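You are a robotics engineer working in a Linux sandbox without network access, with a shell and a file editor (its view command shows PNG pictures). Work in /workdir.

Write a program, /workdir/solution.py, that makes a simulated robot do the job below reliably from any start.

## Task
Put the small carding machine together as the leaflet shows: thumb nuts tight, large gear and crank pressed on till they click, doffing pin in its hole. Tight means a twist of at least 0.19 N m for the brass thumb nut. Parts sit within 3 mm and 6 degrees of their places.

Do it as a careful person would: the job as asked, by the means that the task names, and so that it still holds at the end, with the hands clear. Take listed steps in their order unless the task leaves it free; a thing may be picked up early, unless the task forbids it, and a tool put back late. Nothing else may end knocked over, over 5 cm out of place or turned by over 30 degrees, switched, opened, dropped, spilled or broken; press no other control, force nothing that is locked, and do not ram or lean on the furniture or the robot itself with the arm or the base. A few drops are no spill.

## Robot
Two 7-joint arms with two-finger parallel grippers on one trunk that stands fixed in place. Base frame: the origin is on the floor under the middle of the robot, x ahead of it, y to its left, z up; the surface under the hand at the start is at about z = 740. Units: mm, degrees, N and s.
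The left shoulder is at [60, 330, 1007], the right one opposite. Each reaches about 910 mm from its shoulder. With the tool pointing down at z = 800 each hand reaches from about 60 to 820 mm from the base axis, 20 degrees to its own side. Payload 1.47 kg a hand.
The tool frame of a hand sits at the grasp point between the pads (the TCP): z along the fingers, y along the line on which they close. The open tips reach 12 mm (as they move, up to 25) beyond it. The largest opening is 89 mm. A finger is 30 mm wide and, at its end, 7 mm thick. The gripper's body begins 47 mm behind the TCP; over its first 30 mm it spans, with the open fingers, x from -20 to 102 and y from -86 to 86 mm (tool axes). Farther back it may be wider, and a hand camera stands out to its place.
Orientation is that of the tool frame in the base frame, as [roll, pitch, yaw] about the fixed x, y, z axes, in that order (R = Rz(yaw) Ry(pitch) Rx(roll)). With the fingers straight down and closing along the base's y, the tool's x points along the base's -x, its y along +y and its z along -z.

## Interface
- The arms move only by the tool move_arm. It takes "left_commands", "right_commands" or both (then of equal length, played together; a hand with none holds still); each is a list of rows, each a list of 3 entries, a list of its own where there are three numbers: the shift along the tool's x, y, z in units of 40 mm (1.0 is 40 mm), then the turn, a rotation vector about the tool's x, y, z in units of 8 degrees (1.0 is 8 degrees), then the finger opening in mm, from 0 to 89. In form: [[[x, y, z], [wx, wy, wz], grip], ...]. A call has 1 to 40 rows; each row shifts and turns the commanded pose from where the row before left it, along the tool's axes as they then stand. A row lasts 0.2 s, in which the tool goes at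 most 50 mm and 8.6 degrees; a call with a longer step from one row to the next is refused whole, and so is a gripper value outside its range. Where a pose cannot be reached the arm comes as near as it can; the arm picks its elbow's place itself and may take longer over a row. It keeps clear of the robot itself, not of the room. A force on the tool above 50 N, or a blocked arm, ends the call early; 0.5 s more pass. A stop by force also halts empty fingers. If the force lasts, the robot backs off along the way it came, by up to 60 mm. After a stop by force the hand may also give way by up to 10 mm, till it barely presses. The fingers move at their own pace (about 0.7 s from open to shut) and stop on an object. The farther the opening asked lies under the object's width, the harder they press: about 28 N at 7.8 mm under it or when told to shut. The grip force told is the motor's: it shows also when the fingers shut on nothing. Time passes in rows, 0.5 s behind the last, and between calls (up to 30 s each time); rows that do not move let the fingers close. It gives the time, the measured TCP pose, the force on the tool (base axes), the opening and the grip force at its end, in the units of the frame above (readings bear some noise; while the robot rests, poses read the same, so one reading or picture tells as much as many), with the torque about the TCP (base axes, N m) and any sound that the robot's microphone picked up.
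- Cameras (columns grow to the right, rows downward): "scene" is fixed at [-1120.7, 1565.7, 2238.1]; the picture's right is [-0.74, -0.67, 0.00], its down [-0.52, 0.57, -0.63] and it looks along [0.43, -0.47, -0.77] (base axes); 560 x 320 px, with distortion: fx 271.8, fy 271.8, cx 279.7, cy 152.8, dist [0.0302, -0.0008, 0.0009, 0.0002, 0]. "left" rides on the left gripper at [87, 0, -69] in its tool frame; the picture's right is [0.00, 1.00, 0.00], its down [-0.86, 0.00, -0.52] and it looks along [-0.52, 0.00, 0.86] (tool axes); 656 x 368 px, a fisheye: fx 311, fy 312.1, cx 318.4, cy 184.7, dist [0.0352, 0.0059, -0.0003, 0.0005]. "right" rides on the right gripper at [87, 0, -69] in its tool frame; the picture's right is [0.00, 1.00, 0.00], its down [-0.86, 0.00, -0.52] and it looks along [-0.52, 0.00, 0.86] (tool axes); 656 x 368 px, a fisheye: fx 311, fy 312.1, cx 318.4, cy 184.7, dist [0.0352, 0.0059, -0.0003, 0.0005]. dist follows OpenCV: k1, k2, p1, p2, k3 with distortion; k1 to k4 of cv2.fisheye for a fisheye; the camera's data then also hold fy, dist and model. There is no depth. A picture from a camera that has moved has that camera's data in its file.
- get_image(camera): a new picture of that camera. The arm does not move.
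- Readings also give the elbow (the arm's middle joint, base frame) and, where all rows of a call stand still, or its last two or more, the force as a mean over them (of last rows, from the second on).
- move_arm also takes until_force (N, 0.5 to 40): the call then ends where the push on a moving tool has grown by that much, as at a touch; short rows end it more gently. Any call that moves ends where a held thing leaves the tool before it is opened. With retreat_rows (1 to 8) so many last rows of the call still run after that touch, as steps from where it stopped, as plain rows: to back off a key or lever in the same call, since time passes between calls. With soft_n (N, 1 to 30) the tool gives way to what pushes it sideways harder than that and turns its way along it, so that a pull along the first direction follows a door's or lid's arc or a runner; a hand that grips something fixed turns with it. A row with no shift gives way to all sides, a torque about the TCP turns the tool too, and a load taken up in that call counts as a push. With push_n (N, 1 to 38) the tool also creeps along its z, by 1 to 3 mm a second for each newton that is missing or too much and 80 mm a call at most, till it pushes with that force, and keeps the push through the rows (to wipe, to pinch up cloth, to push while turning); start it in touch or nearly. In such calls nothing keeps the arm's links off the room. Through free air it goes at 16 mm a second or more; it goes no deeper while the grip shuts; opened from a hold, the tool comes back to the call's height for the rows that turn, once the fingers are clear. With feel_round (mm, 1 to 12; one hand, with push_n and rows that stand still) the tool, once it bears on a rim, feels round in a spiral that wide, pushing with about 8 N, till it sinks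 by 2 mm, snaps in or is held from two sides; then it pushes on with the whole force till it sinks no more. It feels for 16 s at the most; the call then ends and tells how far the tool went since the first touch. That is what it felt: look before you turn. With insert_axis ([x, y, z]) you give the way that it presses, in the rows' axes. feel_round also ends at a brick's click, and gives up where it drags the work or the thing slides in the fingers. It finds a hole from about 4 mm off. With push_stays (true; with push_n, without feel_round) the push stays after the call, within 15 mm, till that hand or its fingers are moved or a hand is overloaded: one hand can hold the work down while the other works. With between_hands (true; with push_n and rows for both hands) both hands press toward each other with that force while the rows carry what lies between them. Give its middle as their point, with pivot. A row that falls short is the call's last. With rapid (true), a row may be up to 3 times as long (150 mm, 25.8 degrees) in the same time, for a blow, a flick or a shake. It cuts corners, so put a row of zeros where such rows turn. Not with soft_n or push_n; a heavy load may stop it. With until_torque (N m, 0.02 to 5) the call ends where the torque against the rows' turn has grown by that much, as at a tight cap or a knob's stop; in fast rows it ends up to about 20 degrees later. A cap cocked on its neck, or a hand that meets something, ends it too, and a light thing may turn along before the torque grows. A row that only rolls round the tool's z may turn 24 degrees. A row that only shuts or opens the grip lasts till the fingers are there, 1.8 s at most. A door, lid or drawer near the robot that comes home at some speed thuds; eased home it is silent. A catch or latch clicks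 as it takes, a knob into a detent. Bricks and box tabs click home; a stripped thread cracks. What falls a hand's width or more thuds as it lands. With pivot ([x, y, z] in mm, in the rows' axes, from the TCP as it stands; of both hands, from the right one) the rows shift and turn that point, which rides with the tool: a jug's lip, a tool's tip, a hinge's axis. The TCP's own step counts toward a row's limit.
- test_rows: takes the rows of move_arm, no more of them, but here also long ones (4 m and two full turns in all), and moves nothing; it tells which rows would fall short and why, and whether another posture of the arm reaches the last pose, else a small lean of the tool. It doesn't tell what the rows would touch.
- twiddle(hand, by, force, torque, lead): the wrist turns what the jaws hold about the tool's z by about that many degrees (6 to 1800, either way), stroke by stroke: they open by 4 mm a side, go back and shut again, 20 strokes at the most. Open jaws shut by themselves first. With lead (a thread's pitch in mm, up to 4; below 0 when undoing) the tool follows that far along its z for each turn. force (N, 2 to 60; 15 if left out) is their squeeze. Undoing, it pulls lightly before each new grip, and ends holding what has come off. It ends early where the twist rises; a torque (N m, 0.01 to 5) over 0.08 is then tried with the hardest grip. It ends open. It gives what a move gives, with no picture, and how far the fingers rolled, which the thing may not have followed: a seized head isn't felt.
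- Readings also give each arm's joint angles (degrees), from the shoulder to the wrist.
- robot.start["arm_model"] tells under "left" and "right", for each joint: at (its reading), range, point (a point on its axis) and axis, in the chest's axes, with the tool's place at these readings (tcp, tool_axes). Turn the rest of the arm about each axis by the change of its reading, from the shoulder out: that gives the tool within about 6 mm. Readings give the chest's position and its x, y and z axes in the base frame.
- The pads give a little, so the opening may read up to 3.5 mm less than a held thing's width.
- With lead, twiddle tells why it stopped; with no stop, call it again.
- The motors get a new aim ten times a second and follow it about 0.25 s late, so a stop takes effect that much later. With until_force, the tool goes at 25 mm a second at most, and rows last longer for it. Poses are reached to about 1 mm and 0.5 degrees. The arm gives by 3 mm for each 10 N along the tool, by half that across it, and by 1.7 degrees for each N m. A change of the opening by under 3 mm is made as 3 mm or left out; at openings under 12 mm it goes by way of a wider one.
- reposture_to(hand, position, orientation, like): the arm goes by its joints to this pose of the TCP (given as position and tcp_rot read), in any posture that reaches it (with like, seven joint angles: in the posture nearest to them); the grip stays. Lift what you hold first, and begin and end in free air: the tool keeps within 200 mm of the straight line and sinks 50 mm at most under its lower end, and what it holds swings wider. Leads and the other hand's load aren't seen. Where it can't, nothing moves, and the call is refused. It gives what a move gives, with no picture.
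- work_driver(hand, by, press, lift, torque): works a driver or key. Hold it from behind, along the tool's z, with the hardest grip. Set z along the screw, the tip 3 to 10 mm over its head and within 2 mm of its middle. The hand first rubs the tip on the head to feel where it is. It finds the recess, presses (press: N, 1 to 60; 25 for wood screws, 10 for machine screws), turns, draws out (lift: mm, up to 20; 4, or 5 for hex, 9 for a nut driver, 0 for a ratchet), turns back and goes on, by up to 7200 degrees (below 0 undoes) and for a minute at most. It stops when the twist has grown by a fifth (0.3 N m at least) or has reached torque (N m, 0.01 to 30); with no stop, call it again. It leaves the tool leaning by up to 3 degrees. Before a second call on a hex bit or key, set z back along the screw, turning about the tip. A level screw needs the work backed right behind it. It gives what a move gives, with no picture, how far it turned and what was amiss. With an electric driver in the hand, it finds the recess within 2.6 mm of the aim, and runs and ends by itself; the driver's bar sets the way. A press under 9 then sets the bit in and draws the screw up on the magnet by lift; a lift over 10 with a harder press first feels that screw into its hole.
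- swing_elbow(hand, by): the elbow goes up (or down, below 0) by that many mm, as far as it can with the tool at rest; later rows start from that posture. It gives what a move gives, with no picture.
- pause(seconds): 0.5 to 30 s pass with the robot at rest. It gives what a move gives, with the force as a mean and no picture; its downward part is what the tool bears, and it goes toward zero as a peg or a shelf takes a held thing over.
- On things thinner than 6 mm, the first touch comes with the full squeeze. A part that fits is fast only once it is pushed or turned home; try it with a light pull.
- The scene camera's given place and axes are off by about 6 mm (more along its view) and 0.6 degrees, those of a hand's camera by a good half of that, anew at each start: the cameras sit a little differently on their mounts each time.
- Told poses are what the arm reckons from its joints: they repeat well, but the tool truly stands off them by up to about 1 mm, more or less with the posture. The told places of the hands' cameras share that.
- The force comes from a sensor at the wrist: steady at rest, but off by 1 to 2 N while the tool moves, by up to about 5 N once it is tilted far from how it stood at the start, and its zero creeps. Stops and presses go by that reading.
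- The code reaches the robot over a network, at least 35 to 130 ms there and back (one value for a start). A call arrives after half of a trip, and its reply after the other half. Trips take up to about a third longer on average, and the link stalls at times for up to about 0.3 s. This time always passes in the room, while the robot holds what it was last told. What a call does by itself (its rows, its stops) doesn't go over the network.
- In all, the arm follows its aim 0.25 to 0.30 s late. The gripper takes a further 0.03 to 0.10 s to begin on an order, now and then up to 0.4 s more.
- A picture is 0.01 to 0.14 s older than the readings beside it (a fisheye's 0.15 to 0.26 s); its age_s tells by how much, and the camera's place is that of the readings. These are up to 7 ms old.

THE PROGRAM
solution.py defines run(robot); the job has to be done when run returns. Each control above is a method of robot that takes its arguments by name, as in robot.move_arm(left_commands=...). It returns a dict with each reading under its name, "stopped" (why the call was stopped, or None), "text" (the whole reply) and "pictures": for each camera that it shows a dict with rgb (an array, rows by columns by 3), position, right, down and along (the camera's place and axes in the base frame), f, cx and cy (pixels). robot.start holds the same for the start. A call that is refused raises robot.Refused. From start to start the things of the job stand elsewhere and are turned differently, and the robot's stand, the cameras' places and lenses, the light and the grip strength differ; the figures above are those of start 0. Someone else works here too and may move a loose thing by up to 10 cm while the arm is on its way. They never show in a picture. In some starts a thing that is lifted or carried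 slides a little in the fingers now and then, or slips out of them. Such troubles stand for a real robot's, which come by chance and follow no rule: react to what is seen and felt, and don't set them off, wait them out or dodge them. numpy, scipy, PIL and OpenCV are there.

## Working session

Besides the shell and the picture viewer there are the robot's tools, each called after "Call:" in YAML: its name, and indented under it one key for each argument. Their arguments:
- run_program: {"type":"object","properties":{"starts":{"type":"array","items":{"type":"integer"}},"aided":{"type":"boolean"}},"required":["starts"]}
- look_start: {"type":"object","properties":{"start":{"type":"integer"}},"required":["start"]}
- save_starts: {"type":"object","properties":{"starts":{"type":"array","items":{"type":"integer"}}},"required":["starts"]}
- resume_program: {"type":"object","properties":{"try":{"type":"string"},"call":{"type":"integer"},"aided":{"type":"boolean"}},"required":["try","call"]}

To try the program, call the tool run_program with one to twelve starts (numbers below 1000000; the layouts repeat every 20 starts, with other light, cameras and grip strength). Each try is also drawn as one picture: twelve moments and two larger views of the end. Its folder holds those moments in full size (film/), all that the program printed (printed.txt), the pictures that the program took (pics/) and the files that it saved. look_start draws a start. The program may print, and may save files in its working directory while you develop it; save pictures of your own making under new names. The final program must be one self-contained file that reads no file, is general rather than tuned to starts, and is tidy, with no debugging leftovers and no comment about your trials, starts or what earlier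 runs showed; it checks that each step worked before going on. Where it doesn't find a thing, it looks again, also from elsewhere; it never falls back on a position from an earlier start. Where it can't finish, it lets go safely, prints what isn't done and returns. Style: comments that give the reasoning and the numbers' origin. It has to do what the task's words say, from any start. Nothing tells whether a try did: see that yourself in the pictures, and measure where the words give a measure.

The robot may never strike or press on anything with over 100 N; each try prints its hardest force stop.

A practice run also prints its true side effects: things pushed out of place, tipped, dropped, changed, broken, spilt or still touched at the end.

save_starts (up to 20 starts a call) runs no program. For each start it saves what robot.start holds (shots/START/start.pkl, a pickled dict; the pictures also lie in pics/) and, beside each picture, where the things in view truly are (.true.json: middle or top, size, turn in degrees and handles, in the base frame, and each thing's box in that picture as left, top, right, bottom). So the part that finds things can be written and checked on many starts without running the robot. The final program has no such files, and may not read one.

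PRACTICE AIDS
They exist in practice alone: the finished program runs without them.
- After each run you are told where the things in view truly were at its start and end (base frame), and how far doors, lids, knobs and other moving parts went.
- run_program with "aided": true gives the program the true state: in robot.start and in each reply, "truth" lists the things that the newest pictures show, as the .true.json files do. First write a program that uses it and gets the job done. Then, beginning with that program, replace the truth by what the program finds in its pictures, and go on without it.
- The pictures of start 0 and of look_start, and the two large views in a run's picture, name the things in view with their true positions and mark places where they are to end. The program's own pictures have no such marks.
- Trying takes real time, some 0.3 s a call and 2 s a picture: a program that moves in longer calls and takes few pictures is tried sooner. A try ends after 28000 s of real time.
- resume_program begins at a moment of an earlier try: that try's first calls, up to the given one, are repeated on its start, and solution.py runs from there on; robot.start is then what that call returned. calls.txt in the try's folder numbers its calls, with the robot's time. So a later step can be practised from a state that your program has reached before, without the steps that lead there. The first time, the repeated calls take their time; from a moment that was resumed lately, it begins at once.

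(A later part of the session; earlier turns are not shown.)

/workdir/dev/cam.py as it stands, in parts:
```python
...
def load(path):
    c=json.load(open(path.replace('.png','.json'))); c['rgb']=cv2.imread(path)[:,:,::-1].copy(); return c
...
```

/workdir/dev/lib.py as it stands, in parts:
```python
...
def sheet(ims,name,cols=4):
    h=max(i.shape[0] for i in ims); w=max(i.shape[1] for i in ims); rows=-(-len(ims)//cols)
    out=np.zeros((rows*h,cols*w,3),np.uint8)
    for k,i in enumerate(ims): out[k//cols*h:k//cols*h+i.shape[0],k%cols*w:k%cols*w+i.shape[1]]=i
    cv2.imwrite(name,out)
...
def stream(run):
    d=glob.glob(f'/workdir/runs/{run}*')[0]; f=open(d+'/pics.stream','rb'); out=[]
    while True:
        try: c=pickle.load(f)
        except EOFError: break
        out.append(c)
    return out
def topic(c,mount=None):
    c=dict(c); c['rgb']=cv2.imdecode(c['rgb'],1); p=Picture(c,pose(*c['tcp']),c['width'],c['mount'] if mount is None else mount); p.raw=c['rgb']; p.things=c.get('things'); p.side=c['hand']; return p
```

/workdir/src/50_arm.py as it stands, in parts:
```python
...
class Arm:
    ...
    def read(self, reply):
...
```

```bash
cd /workdir && for e in 3 4 5 6 7 8; do echo "### e$e"; cat dev/e$e.py; done; grep -l TROUBLE runs/017*/log.txt; grep TROUBLE runs/017*/log.txt; ls -la runs/017_start20 runs/017_start20/pics | head -50
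```

```text
### e3
def run(robot):
    j=J(robot); L,R=j.left,j.right; F=j['frame']
    try:
        j.park(R)
        j.pick(L,F,[down(-51.5,0,30+24,y) for y in (90,-90)],40,lift=25,step=4)
        L.look(); goal=standing(450,40,740,0)
        L.go(moved(goal,Z*25)@inverse(L.hold),step=15,spin=4); L.rest(); L.look()
        L.go(moved(goal,Z*5)@inverse(L.hold),step=5); L.creep(moved(goal,-Z*1)@inverse(L.hold),force=8,step=1); L.rest()
        j.release(L,40,120); j.refit(F,[L.look()],(6,6,.1,.1,.1,3))
        checkpoint(j,'frame')
        for n,(x,y) in zip(('b0','b1','b2','b3'),[(-19,61),(-19,-61),(60,61),(60,-61)]):
            b=j[n]; j.pick(L,b,[down(0,0,10+24.8,a) for a in (0,180)],38)
            seats=[F.T@standing(x,y,62.2,a) for a in (0,180)]
            S=min(seats,key=lambda S: abs(L.split(S@inverse(L.hold))[5])); local=inverse(F.T)@S
            j.travel(L,moved(S,Z*60)@inverse(L.hold)); p=L.look(); j.inhand(L,p); j.refit(F,[p],(2,2,.1,.1,.1,1)); S=F.T@local
            L.go(moved(S,Z*26)@inverse(L.hold),exact=True,step=15); L.look()
            hit=L.creep(moved(S,-Z*1.5)@inverse(L.hold),4,2); log('at',apply(inverse(S),b.T[:3,3]))
            if b.T[2,3]>S[2,3]+2:
                L.play(L.still(3),push_n=10,feel_round=3); log('at',apply(inverse(S),b.T[:3,3]))
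            j.release(L,38); j.refit(b,[L.look()],(2,2,2,3,3,3)); log('rel',inverse(S)@b.T)
            checkpoint(j,n)
    except Trouble as e: log('TROUBLE',e); L.look()
### e4
def run(robot):
    j=J(robot); L,R=j.left,j.right; F=j['frame']; F.T=standing(450.5,40,740,0)
    for n,(x,y) in zip(('b0','b1','b2','b3'),[(-19,61),(-19,-61),(60,61),(60,-61)]): j[n].T=F.T@standing(x,y,62.2)
    try:
        t=j['pan']; j.pick(L,t,[down(-47.6,0,14+24.6,a) for a in (90,-90)],20)
        S=j.place(L,[shift(-97,0,50.2)],36,12,slack=(2,.3,1,2,2,.5)); j.release(L,12); j.check(L,t,S); j.park(L); checkpoint(j,'pan')
        t=j['roller']; level=lambda t: inverse(t.T)@standing(*t.T[:3,3],heading(t.T[:3,2]))
        j.pick(R,t,[level(t)@down(0,0,-8+22.5,a) for a in (0,180)],60,slack=(4,4,1,.5,.5,3))
        seat=lambda t,x: standing(x,0,75.9,-90)@inverse(level(t))
        S=j.place(R,[seat(t,-19)],12,52,slack=(2,.3,1,.5,2,.5)); j.release(R,52); j.check(R,t,S); checkpoint(j,'roller')
        t=j['drum']
        j.pick(R,t,[level(t)@shift(92,0,0)@turn(X,a)@down(0,0,-8+24.6,180) for a in (45,-45)],22,lift=50,step=3,slack=(4,4,1,.5,.5,3))
        j.inhand(R,R.look(),(3,1,3,3,8,3)); R.rest(3); j.inhand(R,R.look(),(3,1,3,3,8,3)); checkpoint(j,'drum lifted')
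        S=j.place(R,[seat(t,60)],60,22,slack=(3,1,3,3,8,3),step=20,spin=5,z=1000); j.release(R,22); j.check(R,t,S); checkpoint(j,'drum')
    except Trouble as e: log('TROUBLE',e); L.look(); R.look()
### e5
def run(robot):
    j=J(robot); L,R=j.left,j.right; F=j['frame']
    try:
        level=lambda t: inverse(t.T)@standing(*t.T[:3,3],heading(t.T[:3,2]))
        seat=lambda t,x: standing(x,0,78,-90)@inverse(level(t))
        t=j['drum']; R.grip=22; j.travel(R,down(500,-400,950,100))
        j.pick(R,t,[level(t)@shift(92,0,0)@turn(X,a)@down(0,0,-8+24.6,180) for a in (50,)],22,lift=50,step=3,slack=(4,4,1,.5,.5,3))
        j.inhand(R,R.look(),(3,1,3,3,8,3)); R.rest(3); j.inhand(R,R.look(),(3,1,3,3,8,3)); checkpoint(j,'drum lifted')
        S=j.place(R,[seat(t,60)],60,22,slack=(3,1,3,3,8,3),step=20,spin=5,z=960); j.release(R,22); j.check(R,t,S); checkpoint(j,'drum')
        j.travel(R,down(380,-330,1000,180))
        for n,y in (('r0',-61),('r1',61)):
            t=j[n]; j.pick(L,t,[down(0,0,1+24.9,a) for a in (0,180)],32)
            S=j.place(L,[standing(20.5,y,84.3,a) for a in (0,180)],21,26); j.release(L,26); j.check(L,t,S); checkpoint(j,n)
    except Trouble as e: log('TROUBLE',e); L.look(); R.look()
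### e6
def run(robot):
    j=J(robot); L,R=j.left,j.right; F=j['frame']
    for n,(x,y) in zip(('b0','b1','b2','b3'),[(-19,61),(-19,-61),(60,61),(60,-61)]): j[n].seat=standing(x,y,62.2)
    j['pan'].seat=shift(-97,0,50.2); j['roller'].seat=shift(-19,0,78)@turn(X,90); j['drum'].seat=shift(60,0,78)@turn(X,90); j.carry()
    try:
        j.travel(R,down(380,-330,1000,180)); L.grip=89
        j.frame_fit(L)
        for n,y in (('r0',-61),('r1',61)):
            t=j[n]; j.pick(L,t,[down(-27,0,6+24.9,180)],30)
            local=standing(20.5,y,84.3); S=F.T@local; H=lambda h: moved(S,Z*h)@inverse(L.hold)
            j.travel(L,H(50)); j.inhand(L,L.look(),(2,.3,.5,.3,2,.3)); L.go(H(26),step=5); L.look(); log('rel',j.rel(t,local))
            L.go(H(24),step=1); log('rel',j.rel(t,local))
            hit=L.creep(H(11),3,1); log('rel',j.rel(t,local)); L.look()
            for k in range(3):
                if t.T[2,3]<S[2,3]+12.5: break
                goals=[moved(L.T,[r*np.cos(a),r*np.sin(a),0])@turn(Z,0.4*np.sin(a*0.77)) for a,r in zip(np.arange(1,17)*np.pi/4,np.linspace(.4,1.2+k*.5,16))]
                L.play(L.rows(goals+[L.T],5,5),push_n=3); log('rel',j.rel(t,local))
            j.release(L,23); t.T=S; j.check(L,t,S); t.seat=local; j.carry(); checkpoint(j,n)
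        for n,y in (('p0',-61),('p1',61)):
            t=j[n]; j.pick(L,t,[down(0,0,46+24.9,a) for a in range(0,360,30)],24)
            S=j.place(L,[standing(60,y,85.8,a) for a in range(0,360,30)],11,22,feel=2,push=8,slack=(2,.3,.5,.5,2,.01)); j.release(L,22); j.check(L,t,S); t.seat=standing(60,y,85.8); checkpoint(j,n)
        t=j['brush']; j.pick(L,t,[down(0,0,14+24.9,a) for a in (90,-90)],34)
        S=j.place(L,[standing(60,0,132.8,a) for a in (0,180)],10,30,feel=2,push=8); j.release(L,30); j.check(L,t,S); t.seat=standing(60,0,132.8); checkpoint(j,'brush')
        t=j['pin']; j.pick(L,t,[down(0,0,90+24.9,a) for a in range(0,360,30)],30,lift=50,slack=(4,4,.5,3,3,.01))
        S=j.place(L,[standing(-143,61,84.3-45,a) for a in range(0,360,30)],45,28,feel=2,push=6,slack=(2,.3,.5,1,3,.01),z=1030); j.release(L,28); j.check(L,t,S); checkpoint(j,'pin')
    except Trouble as e: log('TROUBLE',e); L.look(); R.look()
### e7
def run(robot):
    j=J(robot); L,R=j.left,j.right; F=j['frame']
    try:
        L.grip=50; tau=10
        for n,x,y,tipz,dia,length in (('sg',60,-75,11.4,21.2,33),('lg',-19,-75,12,25.4,18),('crank',60,-93,4,23.6,15)):
            t=j[n]
            B=F.T@down(x,88,66+22.5,-90); log('brace clear',j.clear(L,B,50)); j.travel(L,moved(B,Z*60)); L.go(B,step=10); L.creep(moved(B,-F.T[:3,1]*8),3,1)
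            g=lambda a: standing(0,0,tipz,a)@DOWN@turn(Y,-tau)@shift(0,0,-24.8)
            j.pick(R,t,[g(a) for a in (range(0,360,15) if n!='crank' else (0,))],dia+12,lift=70)
            gx=inverse(R.hold)[:3,0]; a=heading(-gx)
            local=pose((x,y,78),np.array([(0,0,-1),(1,0,0),(0,-1,0)]).T)@turn(Z,-a); S=F.T@local
            H=lambda h: S@shift(0,0,h)@inverse(R.hold)
            log('seat clear',j.clear(R,H(0),dia+8))
            j.travel(R,moved(H(length+40),Z*60),z=930); R.go(H(length+25),step=15); j.inhand(R,R.look(),(2,.3,.5,.5,2,.5)); R.go(H(length+6),step=4); R.look(); log('rel',j.rel(t,local))
            R.creep(H(0),3,1); log('rel',j.rel(t,local))
            axis=(R.T[:3,:3].T@-S[:3,2]).tolist()
            R.play(R.still(3),push_n=12 if n=='sg' else 36,feel_round=3,insert_axis=axis); log('rel',j.rel(t,local),'left force',R.reply['left_ft_force']); R.look()
            j.release(R,dia+8,30); R.look(); R.go(moved(R.T,Z*80),step=20); R.look(); t.seat=local
            L.go(moved(L.T,F.T[:3,1]*6)); L.go(moved(L.T,Z*80)); checkpoint(j,n)
    except Trouble as e: log('TROUBLE',e); L.look(); R.look()
### e8
def run(robot):
    j=J(robot); L,R=j.left,j.right; F=j['frame']
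    try:
        j.travel(R,down(420,-330,1000,180)); L.grip=89; j.frame_fit(L)
        L.grip=50; tau=10
        for n,x,y,tipz,dia,length in (('crank',60,-93,4,23.6,15),):
            t=j[n]
            B=F.T@down(x,95,66+22.5,-90); j.travel(L,moved(B,Z*60)); L.go(B,step=10); L.creep(moved(B,-F.T[:3,1]*14),3,1)
            g=lambda a: standing(0,0,tipz,a)@DOWN@turn(Y,-tau)@shift(0,0,-24.8)
            j.pick(R,t,[g(0)],dia+12,lift=70)
            local=pose((x,y,78),np.array([(0,0,-1),(1,0,0),(0,-1,0)]).T); S=F.T@local
            H=lambda h: S@shift(0,0,h)@inverse(R.hold)
            j.travel(R,moved(H(length+40),Z*60),z=930); R.go(H(length+25),step=15); p=R.look(); j.inhand(R,p,(2,.3,.5,.5,2,.5)); j.refit(F,[p],(2,2,2,.01,.01,.5)); S=F.T@local; R.go(H(length+6),step=4); R.look(); log('rel',j.rel(t,local))
            R.creep(H(0),3,1); log('rel',j.rel(t,local))
            axis=(R.T[:3,:3].T@-S[:3,2]).round(3).tolist()
            R.play(R.still(3),push_n=36,feel_round=3,insert_axis=axis); log('rel',j.rel(t,local),'left force',R.reply['left_ft_force']); R.look()
            j.release(R,dia+8,45); R.look(); R.go(moved(R.T,Z*100),step=20); R.look(); t.seat=local
            L.go(moved(L.T,F.T[:3,1]*8)); L.go(moved(L.T,Z*80)); checkpoint(j,n)
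        j.travel(R,down(420,-330,1000,180)); L.grip=89; F.T[2,3]=740; j.frame_fit(L)
        for n,x,y in (('n1',140,-61),):
            t=j[n]; j.pick(L,t,[down(0,0,8+24.8,a) for a in range(0,360,30)],36)
            S=j.place(L,[standing(x,y,96.3,a) for a in range(0,360,30)],9,34,feel=0,slack=(2,.3,.5,.01,.01,.01)); L.held=None; checkpoint(j,n+' on')
            for k in range(4):
                L.read(j.robot.twiddle(hand='left',by=1800,lead=1.0,torque=0.25))
                if L.reply['stopped']: break
            log(L.reply['text'][-200:],list(L.reply))
            L.grip=38; L.go(S@down(0,0,8+24.8,heading(-(inverse(S)@L.T)[:3,0])+60*np.sign(L.split(L.T)[5])*-1)); L.jaws(0); L.rest()
            for k in range(5): L.play([[[0,0,0],[0,0,0.5/8],0]]+L.still(2))
            L.play([[[0,0,0],[0,0,1/8],0]]*20,until_torque=0.1); L.rest()
            L.jaws(38); L.go(L.T@shift(0,0,-50),step=15); t.T=S; j.check(L,t,S); checkpoint(j,n)
    except Trouble as e: log('TROUBLE',e); L.look(); R.look()
runs/017_start24/log.txt
runs/017_start25/log.txt
runs/017_start29/log.txt
runs/017_start24/log.txt:TROUBLE the left arm did not get through: out of reach
runs/017_start25/log.txt:TROUBLE the left arm did not get through: out of reach
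runs/017_start25/log.txt:TROUBLE the left arm did not get through: out of reach
runs/017_start25/log.txt:TROUBLE the left arm did not get through: out of reach
runs/017_start25/log.txt:TROUBLE the left arm did not get through: out of reach
runs/017_start25/log.txt:TROUBLE the left arm did not get through: out of reach
runs/017_start25/log.txt:TROUBLE the left arm did not get through: out of reach
runs/017_start25/log.txt:TROUBLE the left arm did not get through: out of reach
runs/017_start25/log.txt:TROUBLE the left arm did not get through: out of reach
runs/017_start29/log.txt:TROUBLE the left arm did not get through: out of reach
runs/017_start20:
total 8984
drwxr-xr-x  4 agent agent    4096 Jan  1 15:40 .
drwxr-xr-x 27 agent agent    4096 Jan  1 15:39 ..
-rw-r--r--  1 agent agent     915 Jan  1  1970 calls.txt
drwxr-xr-x  2 agent agent    4096 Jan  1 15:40 film
-rw-r--r--  1 agent agent 1503932 Jan  1  1970 film.png
-rw-r--r--  1 agent agent    4332 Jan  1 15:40 log.txt
drwxr-xr-x  2 agent agent    4096 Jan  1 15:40 pics
-rw-r--r--  1 agent agent 7626286 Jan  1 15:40 pics.stream
-rw-r--r--  1 agent agent       0 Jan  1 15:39 printed.txt
-rw-r--r--  1 agent agent   31167 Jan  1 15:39 solution.py
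-rw-r--r--  1 agent agent    2145 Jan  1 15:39 truth.pkl

runs/017_start20/pics:
total 8356
drwxr-xr-x 2 agent agent   4096 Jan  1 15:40 .
drwxr-xr-x 4 agent agent   4096 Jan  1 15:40 ..
-rw-r--r-- 1 agent agent    266 Jan  1  1970 000_left.json
-rw-r--r-- 1 agent agent 365785 Jan  1  1970 000_left.png
-rw-r--r-- 1 agent agent    271 Jan  1  1970 000_right.json
-rw-r--r-- 1 agent agent 390421 Jan  1  1970 000_right.png
-rw-r--r-- 1 agent agent    273 Jan  1  1970 000_scene.json
-rw-r--r-- 1 agent agent 268581 Jan  1  1970 000_scene.png
-rw-r--r-- 1 agent agent    274 Jan  1  1970 007_right.json
-rw-r--r-- 1 agent agent 389719 Jan  1  1970 007_right.png
-rw-r--r-- 1 agent agent    275 Jan  1  1970 009_right.json
-rw-r--r-- 1 agent agent 362973 Jan  1  1970 009_right.png
-rw-r--r-- 1 agent agent    273 Jan  1  1970 012_right.json
-rw-r--r-- 1 agent agent 370746 Jan  1  1970 012_right.png
-rw-r--r-- 1 agent agent    271 Jan  1  1970 014_right.json
-rw-r--r-- 1 agent agent 385576 Jan  1  1970 014_right.png
-rw-r--r-- 1 agent agent    270 Jan  1  1970 017_right.json
-rw-r--r-- 1 agent agent 390001 Jan  1  1970 017_right.png
-rw-r--r-- 1 agent agent    273 Jan  1  1970 019_right.json
-rw-r--r-- 1 agent agent 383781 Jan  1  1970 019_right.png
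-rw-r--r-- 1 agent agent    272 Jan  1  1970 022_right.json
-rw-r--r-- 1 agent agent 380109 Jan  1  1970 022_right.png
-rw-r--r-- 1 agent agent    272 Jan  1  1970 024_right.json
-rw-r--r-- 1 agent agent 377543 Jan  1  1970 024_right.png
-rw-r--r-- 1 agent agent    268 Jan  1  1970 027_right.json
-rw-r--r-- 1 agent agent 369994 Jan  1  1970 027_right.png
-rw-r--r-- 1 agent agent    274 Jan  1  1970 029_right.json
-rw-r--r-- 1 agent agent 385718 Jan  1  1970 029_right.png
-rw-r--r-- 1 agent agent    272 Jan  1  1970 034_left.json
-rw-r--r-- 1 agent agent 382171 Jan  1  1970 034_left.png
-rw-r--r-- 1 agent agent    273 Jan  1  1970 036_left.json
-rw-r--r-- 1 agent agent 355680 Jan  1  1970 036_left.png
-rw-r--r-- 1 agent agent    272 Jan  1  1970 039_left.json
-rw-r--r-- 1 agent agent 351840 Jan  1  1970 039_left.png
```

```bash
cd /workdir && cat runs/017_start20/log.txt; echo; cat runs/017_start25/log.txt | cut -c1-330; echo; cat runs/017_start28/log.txt | cut -c1-400; grep -B3 TROUBLE runs/017_start24/log.txt runs/017_start29/log.txt | cut -c1-400
```

```text
  #1 t1 l move_ left_co=3 [432.2,162.8,1130.4] [-180.0,0.0,179.8] F [0.0,0.1,0.2] M [-0.02,0.0,-0.01] w 88.9 0.0 q7 -153 el [56,349,1304]
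  #2 t2 r move_ right_c=3 [416.0,-203.3,1129.8] [-179.9,0.1,-180.0] F [0.2,-0.1,0.1] M [0.01,0.03,0.0] w 88.9 0.2 q7 -141 el [79,-444,1281]
  #3 t4 l move_ left_co=6 [360.0,300.1,1129.7] [179.9,0.0,-144.7] F [0.1,0.1,0.1] M [-0.01,0.03,0.01] w 88.9 0.1 q7 -130 el [-41,398,1279]
  #4 t6 r move_ right_c=6 [359.9,-299.4,1129.1] [-179.8,0.1,145.1] F [-0.1,0.0,-0.2] M [0.0,-0.02,0.0] w 88.9 0.1 q7 -112 el [7,-493,1250]
  #5 t7 r move_ right_c=2 [359.6,-300.4,1130.2] [179.8,-0.2,145.1] F [0.1,0.1,-0.1] M [-0.01,0.02,0.0] w 88.9 0.0 q7 -112 el [6,-495,1249]
  #6 image right P0
  #7 t9 r move_ right_c=9 [450.7,-250.2,1131.0] [-179.9,0.1,89.9] F [0.0,-0.1,-0.2] M [0.01,-0.01,0.0] w 88.9 0.1 q7 -69 el [56,-387,1299]
  #8 image right P1
  #9 t13 r move_ right_c=13 [600.6,-220.4,1129.7] [179.9,0.1,0.1] F [-0.3,-0.3,0.2] M [0.04,-0.04,0.0] w 88.9 0.0 q7 2 el [195,-257,1262]
  #10 image right P2
  #11 t16 r move_ right_c=13 [469.5,-299.4,1129.3] [-179.8,0.1,-90.2] F [0.0,0.0,-0.2] M [0.0,0.0,0.01] w 88.9 0.0 q7 105 el [60,-391,1298]
  #12 image right P3
  #13 t18 r move_ right_c=7 [500.2,-87.5,1000.2] [-180.0,-0.1,-90.1] F [-0.1,0.0,0.4] M [0.01,-0.02,0.0] w 88.9 0.0 q7 116 el [122,-279,1294]
  #14 image right P4
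  #15 t21 r move_ right_c=13 [549.6,-88.0,1000.2] [-180.0,-0.1,0.3] F [0.1,0.1,0.2] M [-0.02,0.02,0.0] w 88.9 0.1 q7 21 el [156,-251,1277]
  #16 image right P5
  #17 t25 r move_ right_c=14 [458.2,-401.7,939.5] [-179.9,0.3,-90.1] F [0.2,0.1,0.3] M [-0.01,0.04,0.0] w 88.9 0.2 q7 88 el [51,-378,1301]
  #18 image right P6
  #19 t28 r move_ right_c=13 [511.3,-352.4,939.0] [179.9,0.3,-0.3] F [-0.1,0.1,0.0] M [-0.01,-0.01,0.0] w 88.9 0.2 q7 -1 el [105,-340,1301]
  #20 image right P7
  #21 t31 r move_ right_c=13 [438.2,-284.2,940.3] [179.9,0.2,90.1] F [-0.1,0.2,0.3] M [-0.03,-0.03,0.0] w 88.9 0.0 q7 -66 el [51,-423,1290]
  #22 image right P8
  #23 t34 r move_ right_c=9 [356.5,-339.5,940.2] [179.6,0.1,150.0] F [0.1,0.2,0.1] M [-0.03,0.02,0.0] w 88.9 0.1 q7 -118 el [-27,-527,1213]
  #24 image right P9
  #25 t35 r move_ right_c=4 [357.0,-338.6,1040.3] [179.6,0.1,150.0] F [0.0,0.0,-0.1] M [0.0,-0.01,0.0] w 88.9 0.0 q7 -119 el [-23,-522,1219]
  #26 t38 r move_ right_c=9 [360.4,-330.1,1100.0] [-179.8,0.0,90.0] F [0.0,0.2,0.1] M [-0.02,0.0,0.0] w 88.9 0.0 q7 -70 el [-36,-453,1260]
  #27 t39 l move_ left_co=2 [360.1,299.7,1129.5] [179.9,0.0,-145.3] F [-0.1,0.0,0.2] M [0.0,-0.01,-0.01] w 88.9 0.0 q7 -130 el [-41,398,1279]
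  #28 image left P10
  #29 t41 l move_ left_co=9 [450.7,250.7,1131.1] [180.0,0.1,-89.8] F [0.1,0.1,0.0] M [-0.03,0.02,0.0] w 88.9 0.1 q7 -77 el [42,343,1304]
  #30 image left P11
  #31 t44 l move_ left_co=13 [599.3,219.1,1129.0] [-180.0,-0.1,-0.1] F [0.0,0.2,0.1] M [-0.06,0.01,0.0] w 88.9 0.0 q7 10 el [195,295,1270]
  #32 image left P12
  #33 t48 l move_ left_co=13 [470.2,300.4,1130.8] [-179.8,0.3,89.8] F [-0.1,0.1,0.1] M [-0.03,-0.01,-0.01] w 88.9 0.0 q7 96 el [54,341,1304]
  #34 image left P13
  #35 t50 l move_ left_co=10 [500.6,-48.2,999.6] [179.6,0.2,90.1] F [-0.1,0.1,0.3] M [-0.02,-0.01,-0.01] w 88.9 0.1 q7 132 el [180,236,1263]
  #36 image left P14
  #37 t54 l move_ left_co=13 [549.7,-47.8,999.3] [-179.8,0.2,-0.2] F [-0.2,0.2,0.0] M [-0.03,-0.03,0.0] w 88.9 0.0 q7 42 el [228,230,1232]
  #38 image left P15
  #39 t57 l move_ left_co=15 [459.6,355.3,941.1] [179.9,0.2,90.0] F [0.1,-0.1,0.3] M [-0.01,0.02,-0.01] w 88.9 0.1 q7 87 el [53,333,1305]
  #40 image left P16
  #41 t61 l move_ left_co=13 [520.6,315.3,938.9] [-179.6,0.2,0.2] F [-0.3,0.0,0.1] M [-0.01,-0.04,0.0] w 88.9 0.0 q7 2 el [113,328,1300]
  #42 image left P17
  #43 t64 l move_ left_co=13 [460.6,236.0,940.3] [-179.9,-0.1,-89.9] F [-0.1,0.2,0.0] M [-0.04,-0.01,0.0] w 88.9 0.2 q7 -77 el [64,330,1305]
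  #44 image left P18
  #45 t66 l move_ left_co=9 [370.7,275.7,940.6] [179.9,0.1,-150.2] F [0.0,0.0,-0.1] M [-0.01,0.0,-0.01] w 88.9 0.0 q7 -135 el [-30,373,1287]
  #46 image left P19
  #47 t68 l move_ left_co=4 [370.7,276.1,1040.4] [179.9,0.1,-150.1] F [-0.1,0.0,0.1] M [-0.02,-0.02,0.0] w 88.9 0.1 q7 -135 el [-44,379,1282]
  #48 t70 l move_ left_co=9 [360.1,330.4,1099.6] [-179.9,-0.2,-89.9] F [-0.2,0.2,0.2] M [-0.03,-0.03,-0.01] w 88.9 0.0 q7 -88 el [-60,345,1279]

  #1 t1 l move_ left_co=4 [426.0,321.1,1130.0] [180.0,0.0,-180.0] F [-0.1,0.0,0.0] M [-0.02,-0.02,-0.01] w 88.7 0.1 q7 161 el [28,210,1278]
  #2 t3 r move_ right_c=4 [538.1,-59.6,1130.2] [180.0,0.2,-180.0] F [0.0,-0.3,0.0] M [0.05,0.0,0.0] w 88.7 0.0 q7 -146 el [193,-283,1269]
  #3 t5 l move_ left_co=6 [361.1,300.3,1130.0] [179.9,0.1,-145.0] F [0.0,0.2,0.0] M [-0.03,0.0,0.0] w 88.7 0.1 q7 175 el [46,98,1193]
  #4 t7 r move_ right_c=8 [359.8,-300.2,1129.5] [180.0,-0.1,145.1] F [-0.1,0.2,-0.1] M [-0.01,-0.02,0.0] w 88.7 0.0 q7 -145 el [-54,-309,1281]
  #5 t8 r move_ right_c=2 [360.8,-300.4,1130.8] [180.0,-0.1,145.1] F [-0.2,0.0,0.0] M [0.0,-0.02,0.0] w 88.7 0.0 q7 -145 el [-53,-309,1282]
  #6 image right P0
  #7 t10 r move_ right_c=9 [450.0,-249.7,1129.4] [180.0,0.0,89.8] F [-0.1,-0.2,0.3] M [0.03,-0.01,0.0] w 88.7 0.0 q7 -84 el [33,-300,1302]
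  #8 image right P1
  #9 t14 r move_ right_c=13 [600.1,-219.9,1130.1] [-180.0,-0.2,-0.1] F [0.0,0.3,0.3] M [-0.06,0.0,0.01] w 88.7 0.1 q7 17 el [204,-327,1268]
  #10 image right P2
  #11 t17 r move_ right_c=13 [469.8,-301.0,1129.4] [-179.9,0.1,-90.2] F [-0.3,0.0,-0.1] M [-0.01,-0.04,0.0] w 88.7 0.1 q7 90 el [50,-305,1303]
  #12 image right P3
  #13 t20 r move_ right_c=10 [495.3,64.7,999.0] [-180.0,-0.1,-89.7] F [-0.1,0.1,0.3] M [-0.01,-0.02,0.01] w 88.7 0.0 q7 143 el [220,-261,1249]
  #14 image right P4
  #15 t23 r move_ right_c=13 [546.7,65.2,1000.3] [179.8,0.2,-0.1] F [0.1,-0.1,0.2] M [0.01,0.03,0.0] w 88.7 0.0 q7 55 el [271,-256,1203]
  #16 image right P5
  #17 t26 r move_ right_c=14 [479.1,-304.3,939.3] [-179.9,-0.1,-90.0] F [0.1,-0.3,0.0] M [0.04,0.02,-0.01] w 88.7 0.0 q7 86 el [71,-289,1302]
  #18 image right P6
  #19 t30 r move_ right_c=13 [529.1,-252.4,940.1] [-179.9,0.3,0.0] F [-0.2,0.0,-0.2] M [-0.01,-0.03,0.01] w 88.7 0.1 q7 12 el [128,-332,1297]
  #20 image right P7
  #21 t33 r move_ right_c=13 [454.7,-186.7,940.2] [179.7,-0.1,90.1] F [-0.2,0.2,-0.1] M [-0.03,-0.03,0.01] w 88.7 0.0 q7 -78 el [58,-286,1301]
  #22 image right P8
  #23 t35 r move_ right_c=9 [375.2,-242.0,940.1] [-179.9,-0.1,150.1] F [0.1,-0.6,-0.2] M [0.09,0.03,0.0] w 88.7 0.0 q7 -147 el [-35,-284,1285]
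  #24 image right P9
  #25 t37 r move_ right_c=4 [374.5,-242.1,1039.8] [-179.9,-0.1,150.0] F [0.0,-0.3,0.1] M [0.04,0.01,0.0] w 88.7 0.0 q7 -147 el [-50,-281,1279]
  #26 t39 r move_ right_c=9 [360.1,-329.9,1100.1] [179.9,0.0,90.1] F [-0.3,-0.1,-0.3] M [0.02,-0.05,0.0] w 88.7 0.1 q7 -105 el [-48,-238,1269]
  #27 t40 l move_ left_co=2 [360.1,299.4,1130.1] [179.9,0.0,-145.1] F [-0.1,-0.1,0.0] M [0.01,-0.02,0.01] w 88.7 0.1 q7 174 el [51,94,1188]
  #28 image left P10
  #29 t42 l move_ left_co=9 [406.3,274.5,1129.7] [-179.9,0.0,-117.0] F [-0.2,0.2,0.2] M [-0.03,-0.04,0.0] w 88.7 0.0 q7 175 el [267,121,1054] left hand out of reach,approached as far as the arm can: row 5 (row 5: the arm would meet the robot's body; short by 11.0 mm and 6.0 degrees)
TROUBLE the left arm did not get through: out of reach
  #30 t43 l move_ left_co=16 [406.0,274.4,1129.9] [-179.8,-0.2,-117.0] F [-0.2,0.0,0.0] M [-0.01,-0.03,0.01] w 88.7 0.1 q7 175 el [267,121,1054] left hand out of reach,approached as far as the arm can: row 1 (row 1: the arm would meet the robot's body; short by 13.0 mm and 8.0 degrees)
TROUBLE the left arm did not get through: out of reach
  #31 t44 l move_ left_co=27 [406.0,274.4,1129.9] [-179.8,-0.2,-117.0] F [-0.2,0.1,0.0] M [-0.02,-0.04,0.01] w 88.7 0.0 q7 175 el [267,121,1054] left hand out of reach,approached as far as the arm can: row 1 (row 1: the arm would meet the robot's body; short by 3.0 mm and 8.0 degrees)
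TROUBLE the left arm did not get through: out of reach
  #32 t44 l move_ left_co=28 [406.0,274.4,1129.9] [-179.8,-0.2,-117.0] F [-0.2,0.0,0.1] M [0.0,-0.02,0.01] w 88.7 0.1 q7 175 el [267,121,1054] left hand out of reach,approached as far as the arm can: row 1 (row 1: the arm would meet the robot's body; short by 9.0 mm and 7.0 degrees)
TROUBLE the left arm did not get through: out of reach
  #33 t45 l move_ left_co=17 [406.0,274.4,1129.9] [-179.8,-0.2,-117.0] F [-0.2,0.0,-0.1] M [-0.01,-0.04,0.01] w 88.7 0.1 q7 175 el [267,121,1054] left hand out of reach,approached as far as the arm can: row 1 (row 1: the arm would meet the robot's body; short by 16.0 mm and 7.0 degrees)
TROUBLE the left arm did not get through: out of reach
  #34 t46 l move_ left_co=28 [406.0,274.4,1129.9] [-179.8,-0.2,-117.0] F [-0.2,0.0,0.0] M [0.0,-0.03,0.0] w 88.7 0.1 q7 175 el [267,121,1054] left hand out of reach,approached as far as the arm can: row 1 (row 1: the arm would meet the robot's body; short by 10.0 mm and 8.0 degrees)
TROUBLE the left arm did not get through: out of reach
  #35 t47 l move_ left_co=17 [406.0,274.4,1129.9] [-179.8,-0.2,-117.0] F [-0.2,0.0,0.0] M [-0.01,-0.03,0.0] w 88.7 0.0 q7 175 el [267,121,1054] left hand out of reach,approached as far as the arm can: row 1 (row 1: the arm would meet the robot's body; short by 16.0 mm and 8.0 degrees)
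TROUBLE the left arm did not get through: out of reach
  #36 t48 l move_ left_co=6 [407.4,275.3,1126.3] [-179.8,-0.2,-116.6] F [-0.1,-0.2,0.0] M [0.02,-0.01,0.02] w 88.7 0.1 q7 176 el [268,121,1051] left hand out of reach,approached as far as the arm can: row 1 (row 1: the arm would meet the robot's body; short by 37.0 mm and 5.0 degrees)
TROUBLE the left arm did not get through: out of reach
  #37 t50 l move_ left_co=6 [359.5,375.2,940.4] [180.0,-0.1,-149.7] F [0.1,0.1,0.1] M [-0.01,0.0,0.01] w 88.7 0.0 q7 136 el [201,72,961]
  #38 image left P11
  #39 t51 l move_ left_co=4 [359.1,374.8,1040.7] [179.9,0.0,-149.7] F [-0.1,0.1,0.0] M [-0.01,-0.01,-0.01] w 88.7 0.0 q7 136 el [211,77,1049]
  #40 t53 l move_ left_co=9 [360.1,332.7,1094.7] [180.0,0.1,-94.8] F [-0.1,0.0,-0.1] M [-0.01,-0.02,0.0] w 88.7 0.1 q7 175 el [296,149,1013] left hand out of reach,approached as far as the arm can: row 8 (row 8: the arm would meet the robot's body; short by 6.0 mm and 5.0 degrees)
  #41 t54 l move_ left_co=2 [360.0,332.7,1094.7] [180.0,0.0,-94.4] F [0.0,-0.1,0.1] M [0.01,-0.01,0.0] w 88.7 0.1 q7 176 el [297,150,1013] left hand out of reach,approached as far as the arm can: row 1 (row 1: the arm would meet the robot's body; short by 6.0 mm and 5.0 degrees)

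  #1 t1 l move_ left_co=4 [414.6,203.9,1130.0] [180.0,0.0,-180.0] F [-0.1,-0.1,0.0] M [0.02,-0.02,-0.01] w 88.8 0.1 q7 -156 el [30,371,1300]
  #2 t3 r move_ right_c=4 [437.0,-153.2,1129.9] [-179.9,0.1,179.9] F [0.6,-0.5,-0.1] M [0.07,0.09,0.0] w 88.8 0.0 q7 -143 el [92,-389,1297]
  #3 t5 l move_ left_co=6 [360.2,299.6,1129.9] [179.8,-0.1,-144.9] F [0.1,-0.1,0.1] M [0.02,0.02,0.0] w 88.8 0.1 q7 -130 el [-41,396,1279]
  #4 t7 r move_ right_c=7 [369.2,-282.5,1129.9] [179.9,0.4,149.9] F [0.4,-0.2,0.2] M [0.03,0.05,0.01] w 88.8 0.0 q7 -115 el [17,-488,1256] the right forearm leant on something,up to 27 N STOP 7 (right hand): the arm was blocked (forearm on something outside); the commanded pose is now the measured one
runs/017_start24/log.txt-  #35 t52 l move_ left_co=12 [503.0,-165.1,1001.3] [-179.8,0.3,90.0] F [-0.4,-0.1,0.4] M [0.01,-0.07,0.0] w 88.8 0.1 q7 138 el [223,149,1178]
runs/017_start24/log.txt-  #36 image left P14
runs/017_start24/log.txt-  #37 t54 l move_ left_co=13 [528.5,-162.5,999.5] [179.7,-0.2,41.3] F [-0.6,-0.3,0.0] M [0.05,-0.09,0.0] w 88.8 0.0 q7 88 el [247,134,1131] left hand out of reach,approached as far as the arm can: row 7 (row 7: the arm is stretched; short by 4.0 mm and 4.0 degrees)
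runs/017_start24/log.txt:TROUBLE the left arm did not get through: out of reach
--
runs/017_start29/log.txt-  #35 t51 l move_ left_co=11 [574.3,-113.4,999.2] [-179.7,0.2,89.8] F [0.1,0.1,-0.1] M [-0.01,0.02,0.01] w 88.8 0.1 q7 132 el [271,150,1115]
runs/017_start29/log.txt-  #36 image left P14
runs/017_start29/log.txt-  #37 t52 l move_ left_co=13 [574.8,-112.5,999.5] [-179.8,0.4,86.3] F [-0.1,0.2,0.1] M [-0.02,-0.02,0.0] w 88.8 0.0 q7 128 el [273,146,1103] left hand out of reach,approached as far as the arm can: row 1 (row 1: the arm is stretched; short by 4.0 mm and 4.0 degrees)
runs/017_start29/log.txt:TROUBLE the left arm did not get through: out of reach
```

```bash
cd /workdir && python3 - <<'E'
import pickle,numpy as np
np.set_printoptions(suppress=True,precision=2,linewidth=200)
s=pickle.load(open('shots/14/start.pkl','rb'))
print(list(s))
import pprint
pprint.pprint(s['arm_model'],width=200)
print(s['text'])
for i in range(20):
    s=pickle.load(open(f'shots/{i}/start.pkl','rb'))
    print(i,s['left_position'],s['left_joint angles'],s['right_position'],s['right_joint angles'],s['chest position'], s['chest axes'][0])
E
```

```text
['stopped', 'text', 't', 'left_position', 'left_tcp_rot', 'left_ft_force', 'left_wrist_torque', 'left_width', 'left_grip_force', 'left_joint angles', 'left_elbow', 'right_position', 'right_tcp_rot', 'right_ft_force', 'right_wrist_torque', 'right_width', 'right_grip_force', 'right_joint angles', 'right_elbow', 'chest position', 'chest axes', 'pictures', 'arm_model']
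{'left': {'at': [39.9, -11.9, -13.32, 120.66, -2.83, 71.04, -152.16],
          'axis': [[0.0, 0.0, -1.0], [0.6414, 0.7672, 0.0], [0.1583, -0.1323, -0.9785], [0.4513, 0.8911, -0.0475], [-0.8362, 0.4409, 0.3262], [0.4661, 0.8847, -0.0009], [0.0017, 0.0001, 1.0]],
          'point': [[60.0, 330.0, 0.0], [60.0, 330.0, 0.0], [13.6, 368.8, 286.7], [59.7, 346.0, 297.2], [370.3, 186.7, 258.7], [370.3, 186.7, 258.7], [437.4, 151.2, 161.6]],
          'range': [[-175.0, 175.0], [-116.0, 118.0], [-175.0, 175.0], [-3.0, 181.0], [-175.0, 175.0], [-95.0, 178.0], [-175.0, 175.0]],
          'slides': [False, False, False, False, False, False, False],
          'tcp': [437.1, 151.2, 11.8],
          'tool_axes': [[-1.0, -0.0009, 0.0017], [-0.0009, 1.0, -0.0001], [-0.0017, -0.0001, -1.0]]},
 'right': {'at': [59.56, -25.41, -21.83, 120.39, -9.2, 83.51, -139.19],
           'axis': [[0.0, 0.0, 1.0], [-0.8622, 0.5066, 0.0], [-0.2174, -0.37, 0.9032], [-0.6302, 0.7598, 0.1596], [0.7529, 0.6483, -0.1132], [-0.6524, 0.7579, 0.0007], [-0.0006, 0.0004, -1.0]],
           'point': [[60.0, -330.0, 0.0], [60.0, -330.0, 0.0], [-3.7, -438.4, 264.6], [35.4, -410.3, 285.6], [308.0, -192.1, 322.8], [308.0, -192.1, 322.8], [365.5, -142.5, 225.8]],
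           'range': [[-175.0, 175.0], [-116.0, 118.0], [-175.0, 175.0], [-3.0, 181.0], [-175.0, 175.0], [-95.0, 178.0], [-175.0, 175.0]],
           'slides': [False, False, False, False, False, False, False],
           'tcp': [365.4, -142.4, 76.0],
           'tool_axes': [[-1.0, 0.0016, 0.0006], [0.0016, 1.0, 0.0004], [-0.0006, 0.0004, -1.0]]}}
t: 0.0
left_position: [437.1, 151.5, 1018.7]
left_tcp_rot: [-180.0, -0.1, -179.9]
left_ft_force: [0.0, 0.0, 0.0]
left_wrist_torque: [0.0, 0.0, 0.0]
left_width: 88.9
left_grip_force: 0.2
left_joint angles: [39.9, -11.9, -13.3, 120.7, -2.8, 71.0, -152.2]
left_elbow: [59.8, 346.0, 1303.9]
right_position: [365.4, -142.3, 1082.9]
right_tcp_rot: [180.0, 0.0, 179.9]
right_ft_force: [0.0, 0.0, 0.0]
right_wrist_torque: [0.0, 0.0, 0.0]
right_width: 88.9
right_grip_force: 0.1
right_joint angles: [59.6, -25.4, -21.8, 120.4, -9.2, 83.5, -139.2]
right_elbow: [35.9, -410.0, 1293.1]
chest position: [-0.1, -0.1, 1007.0]
chest axes: [[1.0, 0.0004, 0.0], [-0.0004, 1.0, 0.0], [0.0, 0.0, 1.0]]
0 [416.9, 200.5, 1085.3] [37.8, -19.7, -14.6, 116.6, -4.9, 82.6, -155.4] [424.6, -184.5, 1051.4] [82.8, -28.5, -48.8, 119.4, -21.4, 80.9, -138.8] [0.2, -0.0, 1007.1] [1.0, 0.0004, 0.0]
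1 [352.9, 299.4, 1120.2] [69.4, -49.0, -35.5, 120.5, -26.5, 101.4, -141.3] [461.4, -37.2, 1115.1] [26.9, 4.7, 9.8, 87.0, -0.8, 88.3, -143.3] [0.0, -0.1, 1007.3] [1.0, 0.0, 0.0]
2 [410.7, 213.2, 1074.1] [64.3, -27.4, -35.7, 119.8, -15.7, 83.3, -146.4] [369.0, -131.3, 1096.5] [59.1, -23.0, -20.6, 116.6, -8.0, 85.2, -139.4] [0.1, 0.1, 1007.0] [1.0, 0.0004, 0.0]
3 [403.6, 225.8, 1060.0] [73.8, -35.0, -42.5, 123.4, -22.9, 84.3, -140.9] [443.0, -132.4, 1013.9] [58.3, -10.2, -28.8, 118.7, -5.2, 70.3, -148.4] [0.2, -0.1, 1007.2] [1.0, 0.0, 0.0]
4 [381.6, 87.8, 1073.5] [38.1, -14.9, -1.0, 115.0, -0.2, 79.9, -142.8] [538.8, -355.0, 1016.5] [-100.8, -26.2, 84.3, 107.1, 26.8, 77.1, 156.5] [-0.0, 0.0, 1006.9] [1.0, 0.0, 0.0]
5 [356.5, 295.9, 1115.7] [56.8, -42.5, -30.5, 121.7, -20.4, 96.3, -148.8] [390.4, -29.4, 1047.6] [38.3, -6.4, 3.8, 110.7, 0.5, 75.7, -138.1] [-0.1, -0.2, 1007.1] [1.0, 0.0004, 0.0]
6 [371.5, 124.5, 1084.3] [60.9, -22.3, -22.0, 117.9, -8.2, 83.0, -138.6] [368.5, -132.8, 1101.4] [58.6, -23.1, -20.2, 115.9, -7.8, 86.0, -139.7] [-0.1, 0.0, 1007.0] [1.0, 0.0004, 0.0]
7 [458.0, 237.4, 1011.0] [75.6, -24.1, -53.8, 122.6, -20.1, 73.4, -149.7] [445.1, -126.6, 1021.6] [47.8, -8.7, -18.7, 116.8, -2.9, 71.4, -149.7] [-0.1, 0.1, 1007.0] [1.0, 0.0, 0.0]
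8 [399.6, 233.8, 1047.3] [81.8, -42.3, -47.4, 125.6, -29.8, 86.5, -134.9] [375.9, -109.7, 1092.4] [56.1, -18.9, -17.4, 114.5, -5.6, 83.6, -139.9] [-0.1, -0.1, 1007.0] [1.0, 0.0004, 0.0]
9 [443.1, 134.5, 1055.3] [53.2, -10.6, -23.7, 112.8, -4.4, 76.9, -149.2] [410.3, -286.4, 1120.7] [81.1, -43.1, -46.1, 112.3, -30.0, 99.3, -141.5] [-0.1, 0.0, 1007.0] [1.0, 0.0004, 0.0]
10 [405.8, 221.5, 1077.8] [78.1, -35.3, -44.0, 119.6, -23.7, 87.6, -139.1] [376.6, -108.0, 1112.9] [52.9, -17.8, -14.5, 110.4, -4.4, 86.8, -140.8] [-0.1, 0.1, 1007.0] [1.0, 0.0004, 0.0]
11 [406.9, 220.9, 1100.6] [54.9, -25.7, -28.6, 116.2, -12.0, 86.8, -150.6] [528.8, -75.1, 1114.2] [5.3, 14.1, 28.3, 76.9, -6.6, 90.6, -147.1] [-0.1, 0.1, 1007.0] [1.0, 0.0, 0.0]
12 [438.9, 146.6, 1060.7] [40.7, -11.7, -13.4, 113.6, -2.7, 77.8, -151.7] [460.8, -338.9, 1064.5] [-59.5, -24.6, 47.4, 116.0, 18.0, 81.7, 162.4] [0.0, -0.1, 1007.1] [1.0, 0.0, 0.0]
13 [426.7, 179.0, 1045.7] [39.4, -16.6, -14.8, 120.4, -4.3, 75.7, -153.7] [409.9, -215.3, 1076.5] [78.6, -33.9, -44.6, 119.0, -23.1, 86.9, -139.3] [0.0, -0.1, 1007.1] [1.0, 0.0004, 0.0]
14 [437.1, 151.5, 1018.7] [39.9, -11.9, -13.3, 120.7, -2.8, 71.0, -152.2] [365.4, -142.3, 1082.9] [59.6, -25.4, -21.8, 120.4, -9.2, 83.5, -139.2] [-0.1, -0.1, 1007.0] [1.0, 0.0004, 0.0]
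15 [421.5, 191.4, 1086.0] [38.2, -18.3, -14.3, 115.4, -4.4, 82.4, -154.8] [431.6, -167.3, 1039.6] [82.6, -23.9, -49.5, 119.2, -18.3, 77.4, -140.3] [-0.1, 0.1, 1006.9] [1.0, 0.0004, 0.0]
16 [381.3, 90.7, 1077.5] [49.7, -15.5, -11.1, 114.5, -3.0, 80.7, -140.4] [398.2, -237.2, 1098.2] [77.3, -37.8, -42.3, 117.6, -24.4, 92.1, -139.4] [0.1, 0.1, 1007.0] [1.0, 0.0004, 0.0]
17 [484.3, 457.2, 1090.8] [-80.8, -13.7, 56.4, 103.9, 11.5, 83.8, 153.6] [450.5, -106.8, 1028.1] [30.1, -5.5, -0.3, 113.0, -0.1, 72.6, -150.2] [0.1, -0.1, 1007.0] [1.0, 0.0, 0.0]
18 [377.2, 105.1, 1101.4] [39.2, -17.0, -3.2, 112.3, -0.9, 84.7, -143.8] [474.9, -391.6, 1038.6] [-60.0, -17.2, 45.3, 117.1, 12.5, 75.5, 160.8] [0.1, -0.0, 1007.2] [1.0, 0.0, 0.0]
19 [398.3, 356.2, 1050.8] [-40.4, -31.7, 27.7, 128.5, 14.3, 80.5, 161.2] [463.6, -2.1, 1082.6] [28.4, 8.5, 12.1, 87.8, -2.1, 83.7, -139.3] [-0.2, 0.1, 1007.1] [1.0, 0.0, 0.0]
```

```bash
cd /workdir
python3 - <<'E'
exec(open('dev/lib.py').read())
ims=[]
for n in (20,21,22,23,26,27):
    S=stream(f'017_start{n}')
    for k in (1,2,11): ims.append(topic(S[k]).raw[:,:,::-1])
sheet(ims,'tmp/a.png',3)
E
```

```text
(no output)
```

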